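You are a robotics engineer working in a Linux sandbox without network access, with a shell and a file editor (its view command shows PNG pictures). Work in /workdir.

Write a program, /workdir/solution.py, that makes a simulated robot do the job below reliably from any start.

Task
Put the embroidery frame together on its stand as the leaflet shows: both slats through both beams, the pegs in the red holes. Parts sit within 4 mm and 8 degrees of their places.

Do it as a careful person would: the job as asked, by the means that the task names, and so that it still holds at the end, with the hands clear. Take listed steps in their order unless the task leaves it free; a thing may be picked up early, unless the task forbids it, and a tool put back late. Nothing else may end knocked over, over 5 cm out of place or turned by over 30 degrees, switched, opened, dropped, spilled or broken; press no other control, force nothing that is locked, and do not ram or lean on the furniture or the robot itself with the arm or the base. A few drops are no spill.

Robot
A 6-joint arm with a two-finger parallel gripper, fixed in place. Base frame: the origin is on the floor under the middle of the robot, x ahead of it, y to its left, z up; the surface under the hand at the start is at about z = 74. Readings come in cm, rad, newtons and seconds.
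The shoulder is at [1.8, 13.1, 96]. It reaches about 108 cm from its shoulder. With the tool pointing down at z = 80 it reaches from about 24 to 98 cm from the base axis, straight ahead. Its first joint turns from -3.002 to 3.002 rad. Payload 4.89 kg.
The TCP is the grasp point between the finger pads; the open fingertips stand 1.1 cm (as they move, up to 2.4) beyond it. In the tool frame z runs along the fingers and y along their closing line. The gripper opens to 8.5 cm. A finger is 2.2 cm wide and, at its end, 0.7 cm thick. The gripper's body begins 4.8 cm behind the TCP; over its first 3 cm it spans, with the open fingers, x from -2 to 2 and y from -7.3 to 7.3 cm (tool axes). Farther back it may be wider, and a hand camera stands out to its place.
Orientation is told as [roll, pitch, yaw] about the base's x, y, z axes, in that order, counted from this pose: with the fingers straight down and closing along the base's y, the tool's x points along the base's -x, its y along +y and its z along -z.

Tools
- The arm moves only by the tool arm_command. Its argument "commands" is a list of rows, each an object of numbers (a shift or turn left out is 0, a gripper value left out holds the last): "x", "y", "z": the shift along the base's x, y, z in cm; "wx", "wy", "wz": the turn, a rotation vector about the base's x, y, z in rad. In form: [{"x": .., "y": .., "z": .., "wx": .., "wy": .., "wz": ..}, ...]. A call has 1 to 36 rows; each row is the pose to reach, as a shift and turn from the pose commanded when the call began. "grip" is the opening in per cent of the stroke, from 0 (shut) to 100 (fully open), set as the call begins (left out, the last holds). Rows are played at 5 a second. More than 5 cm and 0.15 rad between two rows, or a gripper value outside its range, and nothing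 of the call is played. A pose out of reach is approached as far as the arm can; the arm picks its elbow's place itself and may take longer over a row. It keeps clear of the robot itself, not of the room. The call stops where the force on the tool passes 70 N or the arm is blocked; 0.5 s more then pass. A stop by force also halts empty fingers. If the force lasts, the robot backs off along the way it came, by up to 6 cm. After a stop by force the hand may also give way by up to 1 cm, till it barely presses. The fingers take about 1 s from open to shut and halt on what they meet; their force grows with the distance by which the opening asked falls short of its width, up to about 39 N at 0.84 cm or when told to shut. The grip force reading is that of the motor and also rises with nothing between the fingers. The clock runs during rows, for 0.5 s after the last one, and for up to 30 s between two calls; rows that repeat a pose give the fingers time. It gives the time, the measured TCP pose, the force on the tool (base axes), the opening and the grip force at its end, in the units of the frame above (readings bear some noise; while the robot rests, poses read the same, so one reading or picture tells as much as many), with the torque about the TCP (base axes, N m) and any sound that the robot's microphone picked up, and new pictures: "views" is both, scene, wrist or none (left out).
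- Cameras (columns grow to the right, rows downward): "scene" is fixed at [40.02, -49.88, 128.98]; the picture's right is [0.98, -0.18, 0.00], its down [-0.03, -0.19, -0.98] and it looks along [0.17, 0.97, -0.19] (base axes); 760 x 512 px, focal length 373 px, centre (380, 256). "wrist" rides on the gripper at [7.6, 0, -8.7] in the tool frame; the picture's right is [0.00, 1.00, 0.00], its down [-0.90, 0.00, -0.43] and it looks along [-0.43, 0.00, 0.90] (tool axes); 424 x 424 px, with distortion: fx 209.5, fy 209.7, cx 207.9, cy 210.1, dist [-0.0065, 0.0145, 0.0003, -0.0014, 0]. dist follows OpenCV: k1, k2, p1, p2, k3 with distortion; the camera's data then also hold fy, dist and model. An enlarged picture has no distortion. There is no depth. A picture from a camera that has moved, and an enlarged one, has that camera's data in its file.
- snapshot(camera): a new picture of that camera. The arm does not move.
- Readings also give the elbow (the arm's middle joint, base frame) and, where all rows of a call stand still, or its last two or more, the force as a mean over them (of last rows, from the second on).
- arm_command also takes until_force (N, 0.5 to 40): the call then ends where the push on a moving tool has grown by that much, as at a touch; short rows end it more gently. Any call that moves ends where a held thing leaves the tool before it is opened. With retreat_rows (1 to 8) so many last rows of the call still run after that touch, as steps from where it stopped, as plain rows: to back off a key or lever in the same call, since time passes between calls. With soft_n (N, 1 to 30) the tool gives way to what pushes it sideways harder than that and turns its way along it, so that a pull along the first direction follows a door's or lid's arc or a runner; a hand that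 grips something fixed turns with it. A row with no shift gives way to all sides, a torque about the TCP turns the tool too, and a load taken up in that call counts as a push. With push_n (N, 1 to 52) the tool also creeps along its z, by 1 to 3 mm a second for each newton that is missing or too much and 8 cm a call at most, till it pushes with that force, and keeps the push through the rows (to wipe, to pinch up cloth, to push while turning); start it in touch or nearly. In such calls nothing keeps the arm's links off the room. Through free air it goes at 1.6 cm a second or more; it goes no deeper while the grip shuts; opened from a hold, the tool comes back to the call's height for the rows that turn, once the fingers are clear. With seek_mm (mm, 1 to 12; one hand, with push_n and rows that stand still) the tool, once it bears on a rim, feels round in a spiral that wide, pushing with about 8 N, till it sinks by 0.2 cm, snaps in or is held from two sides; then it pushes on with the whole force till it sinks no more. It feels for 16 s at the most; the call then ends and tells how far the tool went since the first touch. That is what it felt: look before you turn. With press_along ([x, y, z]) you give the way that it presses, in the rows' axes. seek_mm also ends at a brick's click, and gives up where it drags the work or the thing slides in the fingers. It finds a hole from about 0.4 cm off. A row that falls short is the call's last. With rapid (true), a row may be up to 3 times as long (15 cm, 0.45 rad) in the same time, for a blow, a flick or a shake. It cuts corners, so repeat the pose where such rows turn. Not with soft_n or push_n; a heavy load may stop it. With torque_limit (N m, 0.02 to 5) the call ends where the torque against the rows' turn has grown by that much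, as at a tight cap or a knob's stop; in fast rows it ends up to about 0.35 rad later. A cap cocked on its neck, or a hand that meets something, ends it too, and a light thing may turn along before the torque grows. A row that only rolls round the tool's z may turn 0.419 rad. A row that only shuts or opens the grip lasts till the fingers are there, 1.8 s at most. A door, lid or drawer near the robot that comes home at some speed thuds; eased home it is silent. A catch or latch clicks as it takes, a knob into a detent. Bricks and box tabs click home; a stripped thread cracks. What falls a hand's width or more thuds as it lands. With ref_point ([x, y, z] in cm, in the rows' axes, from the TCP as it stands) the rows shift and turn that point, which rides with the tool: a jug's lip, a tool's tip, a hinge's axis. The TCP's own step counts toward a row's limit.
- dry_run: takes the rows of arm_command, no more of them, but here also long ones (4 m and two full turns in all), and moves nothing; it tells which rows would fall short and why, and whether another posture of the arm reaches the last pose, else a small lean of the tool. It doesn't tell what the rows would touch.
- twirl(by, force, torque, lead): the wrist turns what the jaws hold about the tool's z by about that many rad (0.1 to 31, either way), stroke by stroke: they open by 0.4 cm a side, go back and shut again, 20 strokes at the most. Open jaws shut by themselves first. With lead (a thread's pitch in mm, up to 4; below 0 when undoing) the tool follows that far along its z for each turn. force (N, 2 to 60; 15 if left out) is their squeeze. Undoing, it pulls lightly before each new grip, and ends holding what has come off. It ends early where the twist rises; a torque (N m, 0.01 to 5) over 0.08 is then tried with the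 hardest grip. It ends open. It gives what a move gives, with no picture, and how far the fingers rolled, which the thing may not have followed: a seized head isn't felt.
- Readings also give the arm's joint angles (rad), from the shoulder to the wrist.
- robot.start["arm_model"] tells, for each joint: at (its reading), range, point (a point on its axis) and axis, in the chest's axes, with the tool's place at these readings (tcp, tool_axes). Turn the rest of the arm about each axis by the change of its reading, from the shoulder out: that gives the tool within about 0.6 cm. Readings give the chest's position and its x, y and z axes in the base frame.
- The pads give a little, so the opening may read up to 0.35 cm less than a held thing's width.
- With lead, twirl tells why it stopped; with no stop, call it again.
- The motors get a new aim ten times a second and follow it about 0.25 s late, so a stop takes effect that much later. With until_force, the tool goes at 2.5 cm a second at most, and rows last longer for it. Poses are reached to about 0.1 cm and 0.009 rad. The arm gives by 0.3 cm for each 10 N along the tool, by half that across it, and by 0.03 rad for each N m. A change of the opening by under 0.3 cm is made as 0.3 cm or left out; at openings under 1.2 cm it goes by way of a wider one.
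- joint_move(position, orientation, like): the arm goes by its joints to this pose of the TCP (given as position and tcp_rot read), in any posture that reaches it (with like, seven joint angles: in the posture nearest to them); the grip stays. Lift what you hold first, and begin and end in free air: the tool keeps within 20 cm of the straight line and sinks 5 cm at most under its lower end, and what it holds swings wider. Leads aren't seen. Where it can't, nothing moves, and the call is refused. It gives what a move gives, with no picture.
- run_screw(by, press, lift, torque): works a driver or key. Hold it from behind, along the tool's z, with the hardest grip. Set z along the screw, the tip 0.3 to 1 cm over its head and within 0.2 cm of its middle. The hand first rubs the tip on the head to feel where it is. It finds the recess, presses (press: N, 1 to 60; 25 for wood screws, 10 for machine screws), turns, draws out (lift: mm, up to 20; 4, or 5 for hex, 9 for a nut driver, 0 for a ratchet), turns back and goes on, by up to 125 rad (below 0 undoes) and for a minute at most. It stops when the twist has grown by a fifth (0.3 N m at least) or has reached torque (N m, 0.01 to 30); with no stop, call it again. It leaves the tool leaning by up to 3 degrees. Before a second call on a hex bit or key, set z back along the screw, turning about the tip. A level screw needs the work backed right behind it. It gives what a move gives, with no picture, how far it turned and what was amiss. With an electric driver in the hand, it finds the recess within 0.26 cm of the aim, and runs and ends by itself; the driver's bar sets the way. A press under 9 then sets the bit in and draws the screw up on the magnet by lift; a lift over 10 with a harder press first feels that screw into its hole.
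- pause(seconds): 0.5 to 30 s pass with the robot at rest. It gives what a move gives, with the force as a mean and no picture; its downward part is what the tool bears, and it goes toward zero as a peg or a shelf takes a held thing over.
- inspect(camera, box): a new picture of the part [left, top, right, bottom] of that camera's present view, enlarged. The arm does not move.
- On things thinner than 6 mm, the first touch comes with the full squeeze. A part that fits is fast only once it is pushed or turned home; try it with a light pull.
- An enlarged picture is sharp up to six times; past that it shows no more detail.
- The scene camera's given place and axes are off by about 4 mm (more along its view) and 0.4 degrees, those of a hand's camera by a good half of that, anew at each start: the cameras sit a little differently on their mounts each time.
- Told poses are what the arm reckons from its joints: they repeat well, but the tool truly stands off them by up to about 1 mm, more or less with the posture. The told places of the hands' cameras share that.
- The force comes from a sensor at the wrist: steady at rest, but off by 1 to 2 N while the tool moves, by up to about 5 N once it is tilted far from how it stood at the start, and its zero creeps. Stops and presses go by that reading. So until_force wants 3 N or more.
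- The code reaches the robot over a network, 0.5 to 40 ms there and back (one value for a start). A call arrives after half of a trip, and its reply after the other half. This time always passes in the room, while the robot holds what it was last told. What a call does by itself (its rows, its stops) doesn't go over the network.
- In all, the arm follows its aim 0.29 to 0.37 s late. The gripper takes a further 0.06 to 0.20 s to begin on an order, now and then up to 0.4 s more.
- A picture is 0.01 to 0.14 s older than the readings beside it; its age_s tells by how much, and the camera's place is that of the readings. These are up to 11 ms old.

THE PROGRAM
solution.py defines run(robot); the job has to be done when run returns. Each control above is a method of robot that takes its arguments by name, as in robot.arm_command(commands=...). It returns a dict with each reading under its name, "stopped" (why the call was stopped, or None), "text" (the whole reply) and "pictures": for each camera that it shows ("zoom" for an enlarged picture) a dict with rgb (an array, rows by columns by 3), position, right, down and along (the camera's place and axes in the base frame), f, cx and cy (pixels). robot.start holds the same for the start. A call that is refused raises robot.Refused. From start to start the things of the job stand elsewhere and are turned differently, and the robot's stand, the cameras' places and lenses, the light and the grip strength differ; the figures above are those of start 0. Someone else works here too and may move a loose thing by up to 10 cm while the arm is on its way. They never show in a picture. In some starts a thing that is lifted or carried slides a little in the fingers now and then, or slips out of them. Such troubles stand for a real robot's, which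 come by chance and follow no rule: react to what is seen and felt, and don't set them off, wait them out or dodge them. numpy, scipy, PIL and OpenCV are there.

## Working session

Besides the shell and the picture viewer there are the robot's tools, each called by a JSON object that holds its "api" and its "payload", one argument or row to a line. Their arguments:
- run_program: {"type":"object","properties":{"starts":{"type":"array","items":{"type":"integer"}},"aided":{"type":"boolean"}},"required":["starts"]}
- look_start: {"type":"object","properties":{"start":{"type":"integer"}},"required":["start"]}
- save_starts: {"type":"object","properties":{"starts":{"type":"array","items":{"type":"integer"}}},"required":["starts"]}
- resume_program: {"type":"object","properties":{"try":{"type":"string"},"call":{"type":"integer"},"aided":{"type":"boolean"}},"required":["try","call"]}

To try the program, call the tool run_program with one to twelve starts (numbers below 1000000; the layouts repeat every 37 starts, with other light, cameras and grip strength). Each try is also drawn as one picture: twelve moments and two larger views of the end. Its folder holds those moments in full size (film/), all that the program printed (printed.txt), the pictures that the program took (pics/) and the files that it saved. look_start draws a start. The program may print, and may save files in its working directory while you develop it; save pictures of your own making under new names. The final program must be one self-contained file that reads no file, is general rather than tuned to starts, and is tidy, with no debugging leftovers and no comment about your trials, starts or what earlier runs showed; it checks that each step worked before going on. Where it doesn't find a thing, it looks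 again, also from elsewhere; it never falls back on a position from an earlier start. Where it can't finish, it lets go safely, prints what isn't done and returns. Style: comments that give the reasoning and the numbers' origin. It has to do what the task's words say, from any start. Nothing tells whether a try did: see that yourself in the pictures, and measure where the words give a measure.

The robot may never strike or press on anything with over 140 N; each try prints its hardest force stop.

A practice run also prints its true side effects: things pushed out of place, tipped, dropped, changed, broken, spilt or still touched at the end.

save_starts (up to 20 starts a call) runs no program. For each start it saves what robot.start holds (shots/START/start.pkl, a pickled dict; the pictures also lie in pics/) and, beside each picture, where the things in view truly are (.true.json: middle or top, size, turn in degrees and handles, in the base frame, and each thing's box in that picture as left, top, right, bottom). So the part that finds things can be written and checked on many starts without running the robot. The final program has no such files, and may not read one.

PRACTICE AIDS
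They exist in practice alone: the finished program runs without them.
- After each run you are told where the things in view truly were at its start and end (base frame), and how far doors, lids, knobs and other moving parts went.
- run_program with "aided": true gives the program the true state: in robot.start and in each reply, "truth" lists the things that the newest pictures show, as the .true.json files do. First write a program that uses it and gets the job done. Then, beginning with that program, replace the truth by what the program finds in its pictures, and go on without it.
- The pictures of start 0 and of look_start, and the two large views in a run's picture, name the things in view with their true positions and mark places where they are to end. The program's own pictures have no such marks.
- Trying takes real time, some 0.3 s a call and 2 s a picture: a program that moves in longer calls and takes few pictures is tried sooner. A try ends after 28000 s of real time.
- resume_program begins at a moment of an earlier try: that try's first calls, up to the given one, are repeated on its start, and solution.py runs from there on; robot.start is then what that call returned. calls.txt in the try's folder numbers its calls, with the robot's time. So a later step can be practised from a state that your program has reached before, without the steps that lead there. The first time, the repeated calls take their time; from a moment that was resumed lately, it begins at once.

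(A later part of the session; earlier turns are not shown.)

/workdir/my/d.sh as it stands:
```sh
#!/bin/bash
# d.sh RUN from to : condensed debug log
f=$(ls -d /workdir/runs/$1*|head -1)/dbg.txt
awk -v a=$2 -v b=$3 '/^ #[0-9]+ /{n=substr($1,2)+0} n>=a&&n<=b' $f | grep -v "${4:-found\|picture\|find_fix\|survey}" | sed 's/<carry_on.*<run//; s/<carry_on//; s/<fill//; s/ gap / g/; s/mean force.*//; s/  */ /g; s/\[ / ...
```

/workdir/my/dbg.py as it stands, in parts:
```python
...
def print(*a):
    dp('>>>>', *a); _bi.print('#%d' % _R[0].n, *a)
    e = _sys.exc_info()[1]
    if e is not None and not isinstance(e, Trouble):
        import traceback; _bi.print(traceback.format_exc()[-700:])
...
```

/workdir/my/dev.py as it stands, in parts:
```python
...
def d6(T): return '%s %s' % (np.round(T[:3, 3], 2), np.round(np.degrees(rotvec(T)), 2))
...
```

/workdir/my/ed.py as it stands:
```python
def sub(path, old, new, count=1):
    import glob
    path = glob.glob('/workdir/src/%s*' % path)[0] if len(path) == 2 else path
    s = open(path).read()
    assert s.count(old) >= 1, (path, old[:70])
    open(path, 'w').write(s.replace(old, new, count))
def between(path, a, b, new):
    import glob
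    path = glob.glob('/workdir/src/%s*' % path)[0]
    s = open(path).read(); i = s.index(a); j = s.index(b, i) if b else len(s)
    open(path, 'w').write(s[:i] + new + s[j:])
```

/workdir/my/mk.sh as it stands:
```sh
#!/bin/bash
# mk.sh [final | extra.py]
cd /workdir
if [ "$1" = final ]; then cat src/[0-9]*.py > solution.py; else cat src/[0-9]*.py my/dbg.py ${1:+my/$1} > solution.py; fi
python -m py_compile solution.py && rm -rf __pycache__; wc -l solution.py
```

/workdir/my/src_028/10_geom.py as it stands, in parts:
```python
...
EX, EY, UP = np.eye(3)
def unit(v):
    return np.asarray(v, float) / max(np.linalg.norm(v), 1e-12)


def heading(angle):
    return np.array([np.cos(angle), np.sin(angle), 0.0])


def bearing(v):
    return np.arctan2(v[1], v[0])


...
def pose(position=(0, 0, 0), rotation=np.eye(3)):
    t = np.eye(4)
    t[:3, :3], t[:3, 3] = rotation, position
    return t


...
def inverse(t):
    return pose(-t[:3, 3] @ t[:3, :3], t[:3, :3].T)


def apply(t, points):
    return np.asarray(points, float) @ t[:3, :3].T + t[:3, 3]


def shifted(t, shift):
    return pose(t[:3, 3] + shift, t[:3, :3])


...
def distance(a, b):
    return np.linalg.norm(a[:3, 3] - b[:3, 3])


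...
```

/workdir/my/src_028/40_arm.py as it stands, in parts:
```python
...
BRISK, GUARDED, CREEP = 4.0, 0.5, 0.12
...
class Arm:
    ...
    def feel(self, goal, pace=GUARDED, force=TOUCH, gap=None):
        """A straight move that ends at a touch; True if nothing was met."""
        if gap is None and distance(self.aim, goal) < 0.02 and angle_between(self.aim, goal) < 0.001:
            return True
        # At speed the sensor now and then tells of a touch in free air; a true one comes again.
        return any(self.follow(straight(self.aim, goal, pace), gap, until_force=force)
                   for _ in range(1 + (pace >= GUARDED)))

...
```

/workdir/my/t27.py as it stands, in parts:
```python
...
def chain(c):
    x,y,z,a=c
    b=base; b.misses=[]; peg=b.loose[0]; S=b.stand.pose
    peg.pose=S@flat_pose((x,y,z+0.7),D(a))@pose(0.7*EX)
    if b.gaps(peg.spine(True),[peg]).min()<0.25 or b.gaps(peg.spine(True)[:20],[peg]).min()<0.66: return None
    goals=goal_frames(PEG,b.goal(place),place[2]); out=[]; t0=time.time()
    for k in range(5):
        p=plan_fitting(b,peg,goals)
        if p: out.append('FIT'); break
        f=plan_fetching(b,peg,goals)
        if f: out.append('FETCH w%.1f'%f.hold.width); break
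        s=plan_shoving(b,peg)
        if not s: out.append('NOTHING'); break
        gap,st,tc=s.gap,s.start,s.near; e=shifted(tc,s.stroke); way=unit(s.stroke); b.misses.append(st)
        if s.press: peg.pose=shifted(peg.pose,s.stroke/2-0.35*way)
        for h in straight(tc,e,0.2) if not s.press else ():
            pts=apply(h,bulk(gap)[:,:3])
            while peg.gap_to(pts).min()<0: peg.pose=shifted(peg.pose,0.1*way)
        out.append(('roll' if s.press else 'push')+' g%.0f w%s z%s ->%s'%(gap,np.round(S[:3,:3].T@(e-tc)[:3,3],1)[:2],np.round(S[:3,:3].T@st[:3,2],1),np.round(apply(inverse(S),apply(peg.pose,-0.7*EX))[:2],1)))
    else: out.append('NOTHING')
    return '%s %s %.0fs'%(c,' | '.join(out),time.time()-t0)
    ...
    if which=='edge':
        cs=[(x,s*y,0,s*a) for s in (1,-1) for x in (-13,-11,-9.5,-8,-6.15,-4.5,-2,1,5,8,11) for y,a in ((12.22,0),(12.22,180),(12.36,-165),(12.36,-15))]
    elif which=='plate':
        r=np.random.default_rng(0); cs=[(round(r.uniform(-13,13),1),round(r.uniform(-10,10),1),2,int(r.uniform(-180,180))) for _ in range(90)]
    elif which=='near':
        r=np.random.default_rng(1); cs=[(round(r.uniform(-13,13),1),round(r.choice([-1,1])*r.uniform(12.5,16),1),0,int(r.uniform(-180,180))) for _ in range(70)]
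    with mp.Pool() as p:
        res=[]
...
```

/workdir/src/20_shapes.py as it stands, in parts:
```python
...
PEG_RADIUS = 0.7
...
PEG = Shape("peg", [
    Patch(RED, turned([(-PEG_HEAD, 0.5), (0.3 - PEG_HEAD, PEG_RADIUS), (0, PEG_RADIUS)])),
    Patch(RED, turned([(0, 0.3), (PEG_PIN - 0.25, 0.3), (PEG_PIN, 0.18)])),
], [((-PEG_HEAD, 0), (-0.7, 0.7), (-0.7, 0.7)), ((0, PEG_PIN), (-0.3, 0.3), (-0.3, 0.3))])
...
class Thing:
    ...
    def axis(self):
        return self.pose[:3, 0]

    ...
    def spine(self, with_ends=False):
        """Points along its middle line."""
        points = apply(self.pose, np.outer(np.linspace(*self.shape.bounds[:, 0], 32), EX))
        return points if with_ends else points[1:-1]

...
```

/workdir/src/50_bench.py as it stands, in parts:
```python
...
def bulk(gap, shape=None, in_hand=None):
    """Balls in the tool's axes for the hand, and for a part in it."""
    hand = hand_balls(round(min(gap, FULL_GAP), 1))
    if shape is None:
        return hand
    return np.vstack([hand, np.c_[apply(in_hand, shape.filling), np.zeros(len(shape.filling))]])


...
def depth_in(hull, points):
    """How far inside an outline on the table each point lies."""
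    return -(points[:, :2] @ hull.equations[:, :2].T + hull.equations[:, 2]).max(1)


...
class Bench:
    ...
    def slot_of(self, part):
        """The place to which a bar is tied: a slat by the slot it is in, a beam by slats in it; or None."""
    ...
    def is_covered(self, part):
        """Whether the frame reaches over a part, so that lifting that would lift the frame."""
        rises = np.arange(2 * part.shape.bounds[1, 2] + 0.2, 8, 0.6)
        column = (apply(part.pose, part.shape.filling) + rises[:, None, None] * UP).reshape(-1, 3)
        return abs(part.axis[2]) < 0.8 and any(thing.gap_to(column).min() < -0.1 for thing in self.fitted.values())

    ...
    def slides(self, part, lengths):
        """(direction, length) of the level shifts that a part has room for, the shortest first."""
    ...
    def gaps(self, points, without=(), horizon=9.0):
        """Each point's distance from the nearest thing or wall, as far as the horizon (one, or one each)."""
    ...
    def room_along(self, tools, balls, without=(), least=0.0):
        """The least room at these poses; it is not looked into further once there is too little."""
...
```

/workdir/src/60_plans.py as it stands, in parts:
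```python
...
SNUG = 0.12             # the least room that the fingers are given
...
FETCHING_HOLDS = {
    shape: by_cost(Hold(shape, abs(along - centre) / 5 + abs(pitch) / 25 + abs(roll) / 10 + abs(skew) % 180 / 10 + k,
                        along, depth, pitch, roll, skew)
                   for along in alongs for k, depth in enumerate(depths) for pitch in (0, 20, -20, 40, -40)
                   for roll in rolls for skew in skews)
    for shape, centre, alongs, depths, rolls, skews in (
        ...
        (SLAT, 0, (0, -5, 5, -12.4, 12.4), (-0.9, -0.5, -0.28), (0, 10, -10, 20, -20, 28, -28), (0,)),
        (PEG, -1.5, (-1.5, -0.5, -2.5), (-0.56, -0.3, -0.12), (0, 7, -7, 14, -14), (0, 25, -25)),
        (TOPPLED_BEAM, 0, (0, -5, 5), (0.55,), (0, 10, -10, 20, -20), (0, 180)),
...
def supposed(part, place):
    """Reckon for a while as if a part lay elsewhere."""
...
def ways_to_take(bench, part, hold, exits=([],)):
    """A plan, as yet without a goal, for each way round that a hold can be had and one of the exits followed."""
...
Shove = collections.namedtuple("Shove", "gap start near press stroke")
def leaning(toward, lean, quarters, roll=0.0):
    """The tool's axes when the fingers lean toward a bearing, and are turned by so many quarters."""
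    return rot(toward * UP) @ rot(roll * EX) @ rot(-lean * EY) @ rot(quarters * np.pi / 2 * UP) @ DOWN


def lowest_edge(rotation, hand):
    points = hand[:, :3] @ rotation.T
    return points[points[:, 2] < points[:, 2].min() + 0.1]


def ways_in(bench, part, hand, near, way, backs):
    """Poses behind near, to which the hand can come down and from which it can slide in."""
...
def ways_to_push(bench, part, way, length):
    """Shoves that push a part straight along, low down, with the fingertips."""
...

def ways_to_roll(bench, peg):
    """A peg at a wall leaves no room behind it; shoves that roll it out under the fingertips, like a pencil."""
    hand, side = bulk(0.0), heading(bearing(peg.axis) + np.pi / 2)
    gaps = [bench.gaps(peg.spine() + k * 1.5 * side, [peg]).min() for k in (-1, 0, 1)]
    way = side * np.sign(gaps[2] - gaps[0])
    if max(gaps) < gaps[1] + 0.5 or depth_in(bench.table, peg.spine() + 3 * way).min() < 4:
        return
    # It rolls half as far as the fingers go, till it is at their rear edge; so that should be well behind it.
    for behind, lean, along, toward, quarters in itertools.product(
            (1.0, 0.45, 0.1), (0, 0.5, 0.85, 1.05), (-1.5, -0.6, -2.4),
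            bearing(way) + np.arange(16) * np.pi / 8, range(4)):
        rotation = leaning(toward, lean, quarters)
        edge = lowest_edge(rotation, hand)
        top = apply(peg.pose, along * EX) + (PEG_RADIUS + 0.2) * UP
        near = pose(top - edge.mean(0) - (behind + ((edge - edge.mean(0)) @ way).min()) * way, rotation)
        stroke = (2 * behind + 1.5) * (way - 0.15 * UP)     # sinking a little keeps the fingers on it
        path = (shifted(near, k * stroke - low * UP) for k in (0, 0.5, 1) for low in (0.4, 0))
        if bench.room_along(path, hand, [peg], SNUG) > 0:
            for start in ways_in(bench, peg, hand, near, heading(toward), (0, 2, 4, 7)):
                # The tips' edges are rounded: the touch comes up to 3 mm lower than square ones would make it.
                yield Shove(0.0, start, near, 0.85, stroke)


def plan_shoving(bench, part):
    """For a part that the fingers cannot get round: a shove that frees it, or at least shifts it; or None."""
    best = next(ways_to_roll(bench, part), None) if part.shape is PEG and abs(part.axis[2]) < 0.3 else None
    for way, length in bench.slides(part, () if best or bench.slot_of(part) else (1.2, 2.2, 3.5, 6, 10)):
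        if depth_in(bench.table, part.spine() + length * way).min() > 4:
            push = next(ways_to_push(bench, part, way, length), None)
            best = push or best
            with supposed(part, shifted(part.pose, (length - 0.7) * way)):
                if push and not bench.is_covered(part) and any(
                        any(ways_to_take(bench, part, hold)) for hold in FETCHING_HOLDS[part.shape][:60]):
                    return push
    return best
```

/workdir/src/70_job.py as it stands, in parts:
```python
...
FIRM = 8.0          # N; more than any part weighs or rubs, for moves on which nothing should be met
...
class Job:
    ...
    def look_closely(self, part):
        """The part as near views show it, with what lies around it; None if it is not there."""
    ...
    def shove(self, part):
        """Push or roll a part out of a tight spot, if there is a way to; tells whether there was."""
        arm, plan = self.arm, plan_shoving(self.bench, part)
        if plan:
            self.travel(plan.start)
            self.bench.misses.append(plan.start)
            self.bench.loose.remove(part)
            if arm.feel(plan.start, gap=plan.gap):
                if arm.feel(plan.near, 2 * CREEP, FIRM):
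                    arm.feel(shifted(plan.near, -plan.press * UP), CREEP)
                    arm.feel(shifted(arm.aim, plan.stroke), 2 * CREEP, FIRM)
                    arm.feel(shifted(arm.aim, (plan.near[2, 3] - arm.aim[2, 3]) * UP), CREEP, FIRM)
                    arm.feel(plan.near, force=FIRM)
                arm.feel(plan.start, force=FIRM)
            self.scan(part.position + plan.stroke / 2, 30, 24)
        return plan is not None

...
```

```bash
cd /workdir/my && grep -E "shove|== take|>>>>|fit look_closely peg|close_on" ../runs/032_start108/dbg.txt | sed 's/gap /g/; s/TOUCH.*/TOUCH/; s/moved.*//; s/<work_on<advance//' | cut -c1-150 | head -60; for f in edge plate near; do echo $f; grep -E "NOTHING|without" e27_$f.txt | sed 's/g0 //g' | cut -c1-150; done
```

```text
    fit look_closely peg q0.93 [43.34 60.73 74.7 ] y-120.55 t[0. 0.] 
    fit look_closely peg q0.94 [43.36 60.72 74.7 ] y-120.32 t[0. 0.] 
 #35 t980 travel<shove<work_on r15 [44.86, 64.58, 87.81] g8.53 F[-0.2, -1.6, 0.9] 
 #36 t985 shove r21 [44.84, 64.52, 78.09] g0.00 F[-0.3, -1.2, 1.3] 
 #37 t987 shove r10 [43.84, 62.81, 78.08] g0.00 F[0.0, -1.1, 0.9] 
 #38 t989 shove r9 [43.83, 62.84, 77.65] g0.00 F[-0.4, -1.0, 1.7] stopped in row 8: TOUCH
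 #39 t992 shove r12 [41.74, 64.04, 77.31] g0.00 F[-0.1, -1.2, 1.2] 
 #40 t995 shove r8 [41.74, 64.03, 78.04] g0.00 F[-0.2, -1.3, 0.9] 
 #41 t997 shove r6 [43.87, 62.81, 78.08] g0.00 F[-0.4, -1.2, 1.0] 
 #42 t999 shove r6 [44.82, 64.5, 78.04] g0.00 F[0.0, -1.2, 0.9] 
 #45 picture look<scan<shove
    fit look_closely peg q0.97 [42.65 61.1  74.7 ] y-119.27 t[ 0. -0.] 
== take peg at [42.65 61.1  74.7 ] y-119.27 t[0. 0.] cost 6.4 along -2.5 fingers [ 0.34  0.23 -0.91] g1.9 goal [33.53 66.53 74.7 ] y33.14 t[0. 0.]
 #52 t1026 close_on<take<fetch r2 [43.67, 64.12, 77.6] g0.00 F[0.4, 0.0, 8.5] mean force: [0.08, -0.19, 7.42]
>>>> Looking again, for the fingers did not close on the peg.
    fit look_closely peg q0.97 [42.55 61.08 74.7 ] y-121.03 t[0. 0.] 
== take peg at [42.55 61.08 74.7 ] y-121.03 t[0. 0.] cost 8.4 along -2.5 fingers [ 0.34  0.23 -0.91] g1.9 goal [33.53 66.53 74.7 ] y33.14 t[0. 0.]
 #75 t1080 close_on<take<fetch r2 [43.57, 64.07, 77.59] g0.00 F[-1.5, -0.1, 8.4] mean force: [-1.12, -0.1, 7.74]
>>>> Looking again, for the fingers did not close on the peg.
    fit look_closely peg q0.60 [42.93 60.89 76.7 ] y64.32 t[0. 0.] 
    fit look_closely peg q0.12 [42.83 60.79 76.7 ] y62.56 t[0. 0.] 
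    fit look_closely peg q0.92 [43.19 60.63 74.7 ] y-120.33 t[0. 0.] 
 #100 t1144 travel<shove<work_on r9 [44.13, 63.49, 87.88] g8.53 F[-0.2, -1.4, 1.4] 
 #101 t1149 shove r21 [44.11, 63.5, 78.09] g0.00 F[0.1, -1.5, 1.4] 
 #102 t1151 shove r9 [44.11, 63.53, 77.69] g0.00 F[-0.3, -1.6, 1.9] stopped in row 8: TOUCH
 #103 t1154 shove r12 [42.08, 64.7, 77.24] g0.00 F[0.2, -1.8, 0.9] 
 #104 t1157 shove r8 [42.08, 64.7, 77.99] g0.00 F[-0.1, -1.2, 0.6] 
 #105 t1159 shove r6 [44.12, 63.48, 78.04] g0.00 F[-0.3, -1.5, 1.1] 
 #108 picture look<scan<shove
    fit look_closely peg q0.97 [43.26 60.58 74.7 ] y-120.21 t[0. 0.] 
 #111 t1182 travel<shove<work_on r15 [45.22, 65.18, 87.76] g8.53 F[-0.5, -1.2, 1.4] 
 #112 t1187 shove r21 [45.22, 65.14, 78.0] g0.00 F[-0.2, -1.5, 1.3] 
 #113 t1189 shove r10 [44.17, 63.42, 78.03] g0.00 F[-0.2, -1.6, 1.1] 
 #114 t1191 shove r9 [44.17, 63.45, 77.68] g0.00 F[-0.4, -1.6, 2.0] stopped in row 7: TOUCH
 #115 t1194 shove r12 [42.12, 64.68, 77.32] g0.00 F[-0.1, -1.6, 1.0] 
 #116 t1197 shove r8 [42.13, 64.67, 78.09] g0.00 F[0.2, -1.3, 0.7] 
 #117 t1198 shove r6 [44.25, 63.45, 78.1] g0.00 F[-0.5, -1.3, 0.9] 
 #118 t1200 shove r6 [45.24, 65.15, 78.03] g0.00 F[-0.3, -1.6, 1.0] 
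 #121 picture look<scan<shove
    fit look_closely peg q0.97 [42.28 61.14 74.7 ] y-118.78 t[ 0. -0.] 
== take peg at [42.28 61.14 74.7 ] y-118.78 t[0. 0.] cost 9.1 along -2.5 fingers [ 0.34  0.11 -0.93] g1.9 goal [33.53 66.53 74.7 ] y33.14 t[0. 0.]
 #128 t1222 close_on<take<fetch r2 [43.45, 63.91, 77.08] g1.33 F[-0.3, -1.3, 1.2] mean force: [-0.11, -1.33, 1.22]
    fit look_closely peg q0.93 [33.6  66.55 74.7 ] y33.36 t[0. 0.] 
== take peg at [33.6  66.55 74.7 ] y33.36 t[0. 0.] cost 1.1 along -2.0 fingers [ 0.77  0.   -0.64] g3.0 goal [58.15 66.83 79.95] y-37.59 t[-90.   0.]
 #145 t1274 close_on<take<work_on r2 [31.06, 64.91, 76.52] g1.35 F[-0.4, -0.1, -0.4] mean force: [-0.33, -0.16, -0.5]
>>>> The frame is put together.
edge
(-8, 12.36, 0, -165) NOTHING 14s
(8, 12.36, 0, -165) NOTHING 13s
(11, 12.22, 0, 0) NOTHING 13s
(11, 12.36, 0, -15) NOTHING 8s
(-8, -12.36, 0, 165) NOTHING 21s
(8, -12.36, 0, 165) NOTHING 11s
(11, -12.22, 0, 0) NOTHING 10s
(11, -12.22, 0, -180) NOTHING 12s
(11, -12.36, 0, 15) NOTHING 9s
9 of 88 without a way; shoves 75
plate
(3.6, -4.6, 2, -165) push w[3.4 0.9] z[ 0.1 -0.2 -1. ] ->[ 6.8 -3.7] | push g9 w[ 3.  -1.7] z[ 0.7 -0.2 -0.6] ->[ 9.6 -5.4] | NOTHING 57s
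(9.3, -9.3, 2, 82) NOTHING 15s
(-9.8, 3.4, 2, 52) push g9 w[3.5 0.4] z[ 0.7  0.1 -0.7] ->[-6.5  3.8] | push g9 w[-1.7  1.4] z[-0.7  0.5 -0.5] ->[-8.1  5. ] | push g9 w[3.5 0.4] z[ 0
(4.9, -2.2, 2, -131) push w[3.5 0.2] z[ 0.5  0.  -0.9] ->[ 8.2 -2. ] | push g9 w[2.2 0.2] z[ 0.7  0.1 -0.7] ->[10.2 -1.8] | push w[-1.2 -0.1] z[ 0. -0
(5.8, 0.5, 2, -68) push w[1.4 3.2] z[ 0.2 -0.1 -1. ] ->[7.  3.4] | push g9 w[2.  0.8] z[ 0.7  0.3 -0.7] ->[8.9 4.1] | NOTHING 39s
neargrep: e27_near.txt: No such file or directory
```

```bash
cd /workdir && pkill -f "t27.py"; pkill -f t27.py; python - <<'E'
import sys; sys.path.insert(0,'my')
from ed import *
sub('60','(PEG, -1.5, (-1.5, -0.5, -2.5), (-0.56, -0.3, -0.12), (0, 7, -7, 14, -14), (0, 25, -25)),','(PEG, -1.5, (-1.5, -0.5, -2.2), (-0.56, -0.35), (0, 7, -7), (0, 25, -25)),')
between('60','def ways_to_roll','def plan_shoving','''def ways_to_drag(bench, peg, way):
    """Shoves that move a peg under the fingertips, like a pencil; they need no room behind it."""
    hand, across = bulk(0.0), way - (way @ peg.axis) * peg.axis
    # Across itself it rolls, half as far as the fingers go, till it is at their rear edge:
    # so that edge should be well behind it.
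    for behind, lean, along, toward, quarters in itertools.product(
            (1.0, 0.45, 0.1), (0, 0.5, 0.85, 1.05), (-1.5, -0.6, -2.2), np.arange(16) * np.pi / 8, range(4)):
        rotation = leaning(bearing(way) + toward, lean, quarters)
        edge = lowest_edge(rotation, hand)
        top = apply(peg.pose, along * EX) + (PEG_RADIUS + 0.2) * UP
        near = pose(top - edge.mean(0) - (behind + ((edge - edge.mean(0)) @ unit(across)).min()) * across, rotation)
        stroke = (2 * behind + 1.5) * (way - 0.15 * (across @ way) * UP)    # sinking keeps the fingers on it
        path = (shifted(near, k * stroke - low * UP) for k in (0, 0.5, 1) for low in (0.4, 0))
        if bench.room_along(path, hand, [peg], SNUG) > 0:
            for start in ways_in(bench, peg, hand, near, heading(bearing(way) + toward), (0, 2, 4, 7)):
                # The tips' edges are rounded: the touch comes up to 3 mm lower than square ones would make it.
                yield Shove(0.0, start, near, 0.85, stroke)


''')
sub('60','''next(ways_to_roll(bench, part), None) if part.shape is PEG and abs(part.axis[2]) < 0.3 else None''','None')
E
cat > my/x1.py <<'E'

_work_on = Job.work_on
def _wo(self, part, place, goals):
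    global plan_shoving
    part = self.look_closely(part)
    for turn in (0, 180, 45, 135, 90, -90, 0, -45):
        way = heading(bearing(part.axis) + np.radians(turn)); before = part.pose
        plan_shoving = lambda b, p: next((s for s in ways_to_drag(b, p, way) if turn % 180 or len(_S) % 2 == 0 or s.near[2, 2] > -0.9), None)
        _S.append(1); pl = plan_shoving(self.bench, part)
        self.shove(part)
        part = self.look_closely(min((p for p in self.bench.loose if p.shape is PEG), key=lambda p: distance(p.pose, before)))
        print('turn', turn, 'z', np.round(pl.near[:3, 2] @ before[:3, :3], 1), 'stroke', np.round(pl.stroke @ before[:3, :3], 1), 'moved', d6(inverse(before) @ part.pose))
    raise SystemExit
_S = []
Job.work_on = _wo
E
my/mk.sh x1.py; grep -n "look<scan" runs/031_start108/dbg.txt | tail -3;  grep -n "picture look<scan<look_c\|lay_by" runs/031_start108/dbg.txt | tail -5 | cut -c1-120; head -3 runs/031_start108/calls.txt; wc -l runs/031_start108/calls.txt
```

```text
2216 solution.py
139: #71 picture look<scan<look_closely
163: #87 t1138 travel<look<scan r29 [34.7, 69.35, 89.54] gap 8.53 F[-0.2, -1.3, 1.1] 
164: #88 picture look<scan<look_closely
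158: #82 t1117 travel<lay_by<fetch r34 [31.2, 64.65, 87.59] gap 1.33 F[-0.2, 0.0, -0.3] 
159: #83 t1122 bring<lay_by<fetch r21 [31.21, 64.69, 77.86] gap 1.33 F[0.2, -0.6, 0.1] 
160: #84 t1125 bring<lay_by<fetch r11 [31.23, 64.69, 77.08] gap 1.33 F[-0.1, 0.0, 0.4] stopped in row 11: TOUCH
161: #85 t1126 release<lay_by<fetch r2 [31.23, 64.69, 77.08] gap 2.31 F[-0.2, -0.2, -0.3] mean force: [-0.13, -0.24, -0.
164: #88 picture look<scan<look_closely
1 1.9 s arm_command
2 2.0 s inspect
3 4.0 s arm_command
477 runs/031_start108/calls.txt
```

{"api": "resume_program", "payload": {
  "try": "031_start108",
  "call": 459
}}

```text
start 108: the program ran to its end; ended at 1514 s after 130 calls; force stops 0; side effects: none; picture: runs/033_start108/film.png
truly, at the start (base frame, cm): frame stand middle [57.0, 56.7, 76.6], turned -45.0 degrees; frame beam middle [43.2, 66.3, 75.6], turned 136.0 degrees; frame beam middle [42.0, 77.8, 75.6], turned -56.0 degrees; frame slat middle [76.5, 30.0, 76.3], turned -64.0 degrees; frame slat middle [83.7, 33.6, 76.3], turned -64.0 degrees; frame peg middle [20.9, 75.4, 74.7], turned -133.0 degrees; frame peg middle [19.5, 84.3, 74.7], turned -7.0 degrees; frame peg middle [40.9, 94.3, 74.7], turned -175.0 degrees; frame peg middle [28.2, 64.5, 74.7], turned -124.0 degrees; slat rest middle [80.1, 31.8, 74.9], turned -64.0 degrees
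truly, at the end (base frame, cm): frame stand middle [56.8, 56.9, 76.6], turned -45.0 degrees; frame beam middle [50.7, 62.9, 79.6], turned 135.0 degrees; frame beam middle [62.7, 50.9, 79.6], turned -45.0 degrees; frame slat middle [51.0, 51.2, 79.5], turned 135.0 degrees; frame slat middle [62.5, 62.5, 79.5], turned 135.0 degrees; frame peg middle [55.4, 46.8, 80.6], turned 46.0 degrees; frame peg middle [46.6, 55.6, 80.6], turned -151.0 degrees; frame peg middle [66.8, 58.1, 80.6], turned 11.0 degrees; frame peg middle [32.1, 69.6, 74.7], turned -57.0 degrees; peg block middle [31.5, 83.9, 75.0], turned -45.0 degrees
#26 Looking again, for 'NoneType' object has no attribute 'axis'.
ine 2117, in run
    job.carry_on()
    ~~~~~~~~~~~~^^
  File "solution.py", line 2108, in carry_on
    self.advance(place)
    ~~~~~~~~~~~~^^^^^^^
  File "solution.py", line 2094, in advance
    if not any(self.work_on(part, place, goals) for part in parts):
           ~~~^^^^^^^^^^^^^^^^^^^^^^^^^^^^^^^^^^^^^^^^^^^^^^^^^^^^
  File "solution.py", line 2094, in <genexpr>
    if not any(self.work_on(part, place, goals) for part in parts):
               ~~~~~~~~~~~~^^^^^^^^^^^^^^^^^^^^
  File "solution.py", line 2208, in _wo
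    way = heading(bearing(part.axis) + np.radians(turn)); before = part.pose
                          ^^^^^^^^^
AttributeError: 'NoneType' object has no attribute 'axis'

#53 turn 0 z [ 0.5 -0.  -0.9] stroke [ 3.5 -0.  -0. ] moved [ 0.17 -0.02 -0.  ] [-0.   -0.    0.28]
#64 turn 180 z [-0.  0. -1.] stroke [-3.5  0.   0. ] moved [-0.18 -0.74 -0.  ] [-0.    0.   -2.34]
#75 turn 45 z [-0. -0. -1.] stroke [ 2.5  2.5 -0.3] moved [0.87 0.35 0.  ] [-0.   -0.    0.15]
#86 turn 135 z [-0.  0. -1.] stroke [-2.5  2.5 -0.3] moved [-2.29  1.06  0.  ] [ 0.   -0.   -0.01]
#97 turn 90 z [-0. -0. -1.] stroke [-0.   3.5 -0.5] moved [-0.01  1.6  -0.  ] [0. 0. 0.]
#108 turn -90 z [-0. -0. -1.] stroke [-0.  -3.5 -0.5] moved [-0.03  1.73  0.  ] [0.   0.   0.74]
#119 turn 0 z [ 0.5 -0.  -0.9] stroke [ 3.5 -0.  -0. ] moved [ 0.22  0.09 -0.  ] [0.   0.   0.19]
#130 turn -45 z [-0. -0. -1.] stroke [ 2.5 -2.5 -0.3] moved [ 2.25 -0.8  -0.  ] [-0.   -0.    0.28]
```

```bash
cd /workdir && python - <<'E'
import sys; sys.path.insert(0,'my')
from ed import *
sub('60','''        stroke = (2 * behind + 1.5) * (way - 0.15 * (across @ way) * UP)    # sinking keeps the fingers on it
''','''        stroke = (2 * behind + 1.0) * way
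''')
sub('70','''                    arm.feel(shifted(plan.near, -plan.press * UP), CREEP)
''','''                    if not arm.feel(shifted(plan.near, -plan.press * UP), CREEP):
                        arm.feel(shifted(arm.aim, -0.1 * UP), CREEP, FIRM)      # to bear on it with some 4 N
''')
s=open('my/x1.py').read()
s=s.replace("(0, 180, 45, 135, 90, -90, 0, -45)","(0, 180, -90, 90, -90, 90, 180, 0, -90, 90, -90, 90, -45, 135)").replace("if turn % 180 or len(_S) % 2 == 0 or s.near[2, 2] > -0.9","if len(_S) < 7 or s.near[2, 2] > -0.9 and (len(_S) < 11 or np.linalg.norm(s.stroke) < 2.5)")
s=s.replace("    part = self.look_closely(part)\n    for","    part = self.look_closely(part)\n    if part is None: return True\n    for")
open('my/x1.py','w').write(s)
E
my/mk.sh x1.py
```

```text
2218 solution.py
```

{"api": "resume_program", "payload": {
  "try": "031_start108",
  "call": 459
}}

```text
start 108: the program ran to its end; ended at 1887 s after 213 calls; force stops 0; side effects: none; picture: runs/034_start108/film.png
truly, at the start (base frame, cm): frame stand middle [57.0, 56.7, 76.6], turned -45.0 degrees; frame beam middle [43.2, 66.3, 75.6], turned 136.0 degrees; frame beam middle [42.0, 77.8, 75.6], turned -56.0 degrees; frame slat middle [76.5, 30.0, 76.3], turned -64.0 degrees; frame slat middle [83.7, 33.6, 76.3], turned -64.0 degrees; frame peg middle [20.9, 75.4, 74.7], turned -133.0 degrees; frame peg middle [19.5, 84.3, 74.7], turned -7.0 degrees; frame peg middle [40.9, 94.3, 74.7], turned -175.0 degrees; frame peg middle [28.2, 64.5, 74.7], turned -124.0 degrees; slat rest middle [80.1, 31.8, 74.9], turned -64.0 degrees
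truly, at the end (base frame, cm): frame stand middle [56.8, 56.9, 76.6], turned -45.0 degrees; frame beam middle [50.7, 62.9, 79.6], turned 135.0 degrees; frame beam middle [62.7, 50.9, 79.6], turned -45.0 degrees; frame slat middle [51.0, 51.2, 79.5], turned 135.0 degrees; frame slat middle [62.5, 62.5, 79.5], turned 135.0 degrees; frame peg middle [55.4, 46.8, 80.6], turned 46.0 degrees; frame peg middle [46.6, 55.6, 80.6], turned -151.0 degrees; frame peg middle [66.8, 58.1, 80.6], turned 11.0 degrees; frame peg middle [33.0, 66.0, 74.7], turned 124.0 degrees; peg block middle [31.5, 83.9, 75.0], turned -45.0 degrees
#52 turn 0 z [-0. -0. -1.] stroke [ 3. -0. -0.] moved [ 0.23 -0.01  0.  ] [-0.   -0.    0.28]
#64 turn 180 z [-0. -0. -1.] stroke [-3.  0.  0.] moved [-0.22 -0.01 -0.  ] [-0.   -0.    0.33]
#76 turn -90 z [-0. -0. -1.] stroke [ 0. -3.  0.] moved [ 0.02 -1.61 -0.  ] [0.   0.   0.02]
#88 turn 90 z [-0. -0. -1.] stroke [ 0.  3. -0.] moved [0.01 1.35 0.  ] [ 0.   -0.   -0.16]
#102 turn -90 z [-0. -0. -1.] stroke [ 0. -3.  0.] moved [-0.08 -1.17 -0.  ] [-0.    0.    0.04]
#116 turn 90 z [-0.  0. -1.] stroke [0. 3. 0.] moved [-0.06  1.7   0.  ] [ 0.   -0.   -0.12]
#128 turn 180 z [-0.5 -0.  -0.9] stroke [-3.  0.  0.] moved [-0.1  -0.01  0.  ] [-0. -0. -0.]
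#140 turn 0 z [ 0.5 -0.  -0.9] stroke [ 3. -0. -0.] moved [ 0.18 -0.01  0.  ] [-0.  0.  0.]
#151 turn -90 z [-0.  -0.5 -0.9] stroke [ 0. -3.  0.] moved [ 0.01 -0.55 -0.  ] [-0.   0.  -0.1]
#163 turn 90 z [-0.   0.5 -0.9] stroke [ 0.  3. -0.] moved [ 0.01  0.83 -0.  ] [ 0.   -0.    0.01]
#177 turn -90 z [-0.  -0.5 -0.9] stroke [ 0.  -1.9  0. ] moved [ 0.01 -1.04 -0.  ] [-0.    0.   -0.08]
#189 turn 90 z [-0.   0.5 -0.9] stroke [-0.   1.9  0. ] moved [-0.    0.88  0.  ] [ 0.   -0.   -0.07]
#201 turn -45 z [ 0.3 -0.3 -0.9] stroke [ 1.3 -1.3 -0. ] moved [ 0.89 -0.88 -0.  ] [-0.    0.    0.49]
#213 turn 135 z [-0.3  0.3 -0.9] stroke [-1.3  1.3  0. ] moved [-0.99  0.34  0.  ] [-0.   -0.   -0.37]
```

```bash
cd /workdir && python - <<'E'
import sys; sys.path.insert(0,'my')
from ed import *
between('60','def plan_shoving',None,'''def plan_dragging(bench, peg):
    """A drag that brings a lying peg more into the open, or None."""
    def openness(way):      # of the room above it, where the hand has to be
        return bench.gaps(np.vstack([peg.spine() + 1.5 * way + rise * UP for rise in (1, 3, 5)]), [peg]).mean()

    # Drawn exactly lengthwise, the fingers would only slide over it.
    ways = [way for way, _ in bench.slides(peg, (1.5,))
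            if abs(way @ peg.axis) < 0.8 and openness(way) > openness(0 * way) + 0.2]
    return next((drag for way in sorted(ways, key=openness, reverse=True)
                 for drag in ways_to_drag(bench, peg, way)), None)


def plan_shoving(bench, part):
    """For a part that the fingers cannot get round: a shove that frees it, or at least shifts it; or None."""
    best = plan_dragging(bench, part) if part.shape is PEG and abs(part.axis[2]) < 0.3 else None
    for way, length in bench.slides(part, () if best or bench.slot_of(part) else (1.2, 2.2, 3.5, 6, 10)):
        push = next(ways_to_push(bench, part, way, length), None)
        best = push or best
        with supposed(part, shifted(part.pose, (length - 0.7) * way)):
            if push and not bench.is_covered(part) and any(
                    any(ways_to_take(bench, part, hold)) for hold in FETCHING_HOLDS[part.shape][:60]):
                return push
    return best


''')
E
grep -n "slides(" src/*.py; sed -n '/def slides/,/yield way/p' src/50_bench.py
```

```text
src/50_bench.py:236:    def slides(self, part, lengths):
src/60_plans.py:121:        for way, length in bench.slides(part, (2.5, 4, 7, 10, 14, 18, 23, 28)):
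src/60_plans.py:273:    ways = [way for way, _ in bench.slides(peg, (1.5,))
src/60_plans.py:282:    for way, length in bench.slides(part, () if best or bench.slot_of(part) else (1.2, 2.2, 3.5, 6, 10)):
    def slides(self, part, lengths):
        """(direction, length) of the level shifts that a part has room for, the shortest first."""
        body, threaded = apply(part.pose, part.shape.filling) + 0.2 * UP, self.slot_of(part)
        around = [part] + [self.fitted[place] for place in PLACES[:2] if threaded and place in self.fitted]
        turns = np.linspace(0, 2 * np.pi, 2 if threaded else 8 if part.shape is PEG else 4, endpoint=False)
        for length, turn in itertools.product(lengths, turns):
            way = heading(bearing(part.axis) + turn)
            swept = (body + np.linspace(0.5, length, 8)[:, None, None] * way).reshape(-1, 3)
            if self.gaps(swept, around).min() > -0.1:
                yield way, length
```

```bash
cd /workdir && python - <<'E'
import sys; sys.path.insert(0,'my')
from ed import *
between('60','def plan_dragging',None,'''def safe_slides(bench, part, lengths):
    """Those that leave a part well on the table, even if it rolls on a little."""
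    return ((way, length) for way, length in bench.slides(part, lengths)
            if depth_in(bench.table, part.spine() + length * way).min() > 4)


def plan_dragging(bench, peg):
    """A drag that brings a lying peg more into the open, or None."""
    def openness(way):      # of the room above it, where the hand has to be
        return bench.gaps(np.vstack([peg.spine() + 1.5 * way + rise * UP for rise in (1, 3, 5)]), [peg]).mean()

    # Drawn exactly lengthwise, the fingers would only slide over it.
    ways = [way for way, _ in safe_slides(bench, peg, (1.5,))
            if abs(way @ peg.axis) < 0.8 and openness(way) > openness(0 * way) + 0.2]
    return next((drag for way in sorted(ways, key=openness, reverse=True)
                 for drag in ways_to_drag(bench, peg, way)), None)


def plan_shoving(bench, part):
    """For a part that the fingers cannot get round: a shove that frees it, or at least shifts it; or None."""
    best = plan_dragging(bench, part) if part.shape is PEG and abs(part.axis[2]) < 0.3 else None
    for way, length in safe_slides(bench, part, () if best or bench.slot_of(part) else (1.2, 2.2, 3.5, 6, 10)):
        push = next(ways_to_push(bench, part, way, length), None)
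        best = push or best
        with supposed(part, shifted(part.pose, (length - 0.7) * way)):
            if push and not bench.is_covered(part) and any(
                    any(ways_to_take(bench, part, hold)) for hold in FETCHING_HOLDS[part.shape][:60]):
                return push
    return best


''')
s=open('my/t27.py').read()
s=s.replace("if s.press: peg.pose=shifted(peg.pose,s.stroke/2-0.35*way)","if s.press: peg.pose=shifted(peg.pose,0.42*s.stroke)").replace("for k in range(5)","for k in range(7)")
s=s.replace("for s in (1,-1) for x","for s in (1,) for x").replace("range(90)","range(70)").replace("range(70)]\n    with","range(40)]\n    with")
open('my/t27.py','w').write(s)
E
my/mk.sh; cd my; export OMP_NUM_THREADS=1 OPENBLAS_NUM_THREADS=1; rm e27*; nohup sh -c "python t27.py plate > e27_plate.txt; python t27.py edge > e27_edge.txt; python t27.py near > e27_near.txt" >/dev/null 2>&1 &
```

```text
2219 solution.py
```

{"api": "resume_program", "payload": {
  "try": "028_start108",
  "call": 372
}}

```text
start 108: the program ran to its end; ended at 1168 s after 111 calls; force stops 0; side effects: none; picture: runs/035_start108/film.png
truly, at the start (base frame, cm): frame stand middle [57.0, 56.7, 76.6], turned -45.0 degrees; frame beam middle [43.2, 66.3, 75.6], turned 136.0 degrees; frame beam middle [42.0, 77.8, 75.6], turned -56.0 degrees; frame slat middle [76.5, 30.0, 76.3], turned -64.0 degrees; frame slat middle [83.7, 33.6, 76.3], turned -64.0 degrees; frame peg middle [20.9, 75.4, 74.7], turned -133.0 degrees; frame peg middle [19.5, 84.3, 74.7], turned -7.0 degrees; frame peg middle [40.9, 94.3, 74.7], turned -175.0 degrees; frame peg middle [28.2, 64.5, 74.7], turned -124.0 degrees; slat rest middle [80.1, 31.8, 74.9], turned -64.0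 degrees
truly, at the end (base frame, cm): frame stand middle [56.8, 56.9, 76.6], turned -45.0 degrees; frame beam middle [50.7, 62.9, 79.6], turned 135.0 degrees; frame beam middle [62.7, 50.9, 79.6], turned -45.0 degrees; frame slat middle [51.0, 51.2, 79.5], turned 135.0 degrees; frame slat middle [62.5, 62.4, 79.5], turned 135.0 degrees; frame peg middle [55.4, 46.8, 80.6], turned 46.0 degrees; frame peg middle [46.6, 55.6, 80.6], turned -151.0 degrees; frame peg middle [66.8, 58.1, 80.6], turned 11.0 degrees; frame peg middle [58.2, 66.8, 80.6], turned 145.0 degrees; slat rest middle [80.1, 31.8, 74.9], turned -64.0 degrees; frame leaflet middle [85.7, 82.4, 87.3], turned -41.0 degrees
#76 Looking again, for the peg slipped out of the fingers.
#111 The frame is put together.
```

```bash
cd /workdir/my && grep -E "== take|>>>>|fit look_closely peg|close_on|travel<shove" ../runs/035_start108/dbg.txt | sed 's/gap /g/; s/TOUCH.*/TOUCH/; s/moved.*//; s/<work_on<advance//' | cut -c1-150 | head -60; bash d.sh 035_start108 66 76 picture 150; for f in plate; do echo $f; grep -E "NOTHING|without" e27_$f.txt | sed 's/g0 //g; s/ z\[[^]]*\]//g' | cut -c1-250; wc -l e27_$f.txt; done
```

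```text
    fit look_closely peg q0.83 [43.38 60.74 74.7 ] y-120.73 t[0. 0.] 
    fit look_closely peg q0.86 [43.4  60.71 74.7 ] y-119.96 t[-0.  0.] 
    fit look_closely peg q0.79 [43.38 60.74 74.7 ] y-120.11 t[-0.  0.] 
    fit look_closely peg q0.88 [43.41 60.71 74.7 ] y-119.68 t[-0.  0.] 
 #43 t993 travel<shove<work_on r26 [44.33, 63.32, 87.83] g8.53 F[-0.4, -1.3, 1.2] 
    fit look_closely peg q0.96 [42.58 61.41 74.7 ] y-129.40 t[ 0. -0.] 
 #55 t1025 travel<shove<work_on r17 [46.33, 66.11, 87.79] g8.53 F[-0.2, -1.1, 1.2] 
    fit look_closely peg q0.92 [43.02 63.68 74.7 ] y-129.78 t[ 0. -0.] 
== take peg at [43.02 63.68 74.7 ] y-129.78 t[0. 0.] cost 2.9 along -2.2 fingers [ 0.    0.12 -0.99] g2.4 goal [33.53 66.53 74.7 ] y33.14 t[0. 0.]
 #73 t1068 close_on<take<fetch r2 [44.13, 65.54, 76.81] g1.40 F[0.1, -1.0, 0.8] mean force: [-0.03, -0.74, 0.6]
>>>> Looking again, for the peg slipped out of the fingers.
    fit look_closely peg q0.96 [34.13 69.17 74.7 ] y45.40 t[ 0. -0.] 
== take peg at [34.13 69.17 74.7 ] y45.40 t[0. 0.] cost 1.8 along -2.0 fingers [ 0.77  0.   -0.64] g3.0 goal [58.17 66.79 79.95] y-43.73 t[-90.   0.]
 #99 t1135 close_on<take<work_on r2 [31.98, 66.95, 76.6] g1.40 F[-0.5, 0.0, -0.8] mean force: [-0.59, 0.11, -0.84]
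>>>> The frame is put together.
 found peg [43.02 63.64 74.7 ] y-130.07 t[0. 0] q0.92 | loose bbp
 #67 t1058 travel<look<scan r3 [44.47, 66.29, 89.58] g8.53 F[-0.3, -1.1, 1.2] 
 found peg [43.02 63.68 74.7 ] y-129.68 t[0. 0] q0.92 | loose bbp
 fit look_closely peg q0.92 [43.02 63.68 74.7 ] y-129.78 t[0. 0] moved [0 0 0] [0 0 -0.1]
== take peg at [43.02 63.68 74.7 ] y-129.78 t[0. 0] cost 2.9 along -2.2 fingers [0. 0.12 -0.99] g2.4 goal [33.53 66.53 74.7 ] y33.14 t[0. 0]
 #69 t1061 travel<take<fetch r7 [44.12, 65.49, 86.22] g8.53 F[-0.1, -0.8, 0.7] 
 fit measure peg q0.82 [42.98 63.71 74.7 ] y-129.47 t[0. 0] moved [0 -0.05 0 ] [0. 0 0.31]
 #71 t1066 take<fetch<work_on r20 [44.13, 65.54, 76.81] g2.39 F[0.0, -0.6, 0.7] 
 fit measure peg q0.61 [42.95 63.63 74.7 ] y-128.52 t[0. 0] moved [0.08 0.03 0 ] [0 0 0.95]
 #73 t1068 close_on<take<fetch r2 [44.13, 65.54, 76.81] g1.40 F[0.1, -1.0, 0.8] 
 in hand off [0.02 0.04 -0.02] [-0.16 0.12 1.06]
 #74 t1073 rise<travel<lay_by r23 [44.12, 65.53, 87.3] g1.40 F[0.0, -0.9, -0.2] 
 #75 t1079 travel<lay_by<fetch r27 [31.77, 65.09, 87.27] g1.40 F[-0.2, -0.2, 0.1] 
 #76 t1082 bring<lay_by<fetch r21 [31.72, 65.07, 81.89] g0.00 F[-0.3, -0.3, 0.0] row 12: the held thing left the tool; the commanded pose is now the m
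>>>> Looking again, for the peg slipped out of the fingers.
plate
(9.3, -9.3, 2, 82) NOTHING 7s
(-0.4, 7.8, 2, 156) push g9 w[-0.8  2.1] ->[-1.1  9.7] | push g9 w[ 0.8 -2.1] ->[-0.4  7.8] | push g9 w[-0.8  2.1] ->[-1.1  9.7] | push g9 w[ 0.8 -2.1] ->[-0.4  7.8] | push g9 w[-0.4  1.1] ->[-0.8  8.7] | push g9 w[ 0.4 -1.1] ->[-0.4  7.8] | push g9 
(10.1, -5.5, 2, 44) NOTHING 8s
(-6.8, 7.5, 2, -158) push g9 w[-0.4  1.1] ->[-7.2  8.4] | NOTHING 36s
(-4.3, -7.0, 2, -17) push g9 w[-0.6 -2.1] ->[-4.9 -8.9] | push g9 w[-0.6  1.1] ->[-5.4 -8. ] | NOTHING 50s
(7.7, -5.4, 2, -161) push g9 w[ 1.1 -0.5] ->[ 8.6 -5.8] | NOTHING 29s
(-7.8, 8.8, 2, -48) NOTHING 10s
(-1.6, 9.1, 2, 0) push g9 w[ 0.  -1.2] ->[-1.6  8.1] | push g9 w[-0.   1.2] ->[-1.6  9.1] | push g9 w[ 0.  -1.2] ->[-1.6  8.1] | push g9 w[-0.   1.2] ->[-1.6  9.1] | push g9 w[ 0.  -1.2] ->[-1.6  8.1] | push g9 w[-0.   1.2] ->[-1.6  9.1] | push g9 w[
(-9.1, 9.5, 2, 140) NOTHING 13s
(8.4, -0.4, 2, -96) push g9 w[ 1.2 -0.1] ->[ 9.4 -0.5] | NOTHING 23s
(7.8, 8.5, 2, -84) NOTHING 6s
(10.1, -5.5, 2, -135) push w[-1.2 -0. ] ->[ 9.2 -5.5] | NOTHING 17s
(8.1, 1.2, 2, -76) push g9 w[1.2 0.3] ->[9.1 1.4] | NOTHING 24s
37 e27_plate.txt
```

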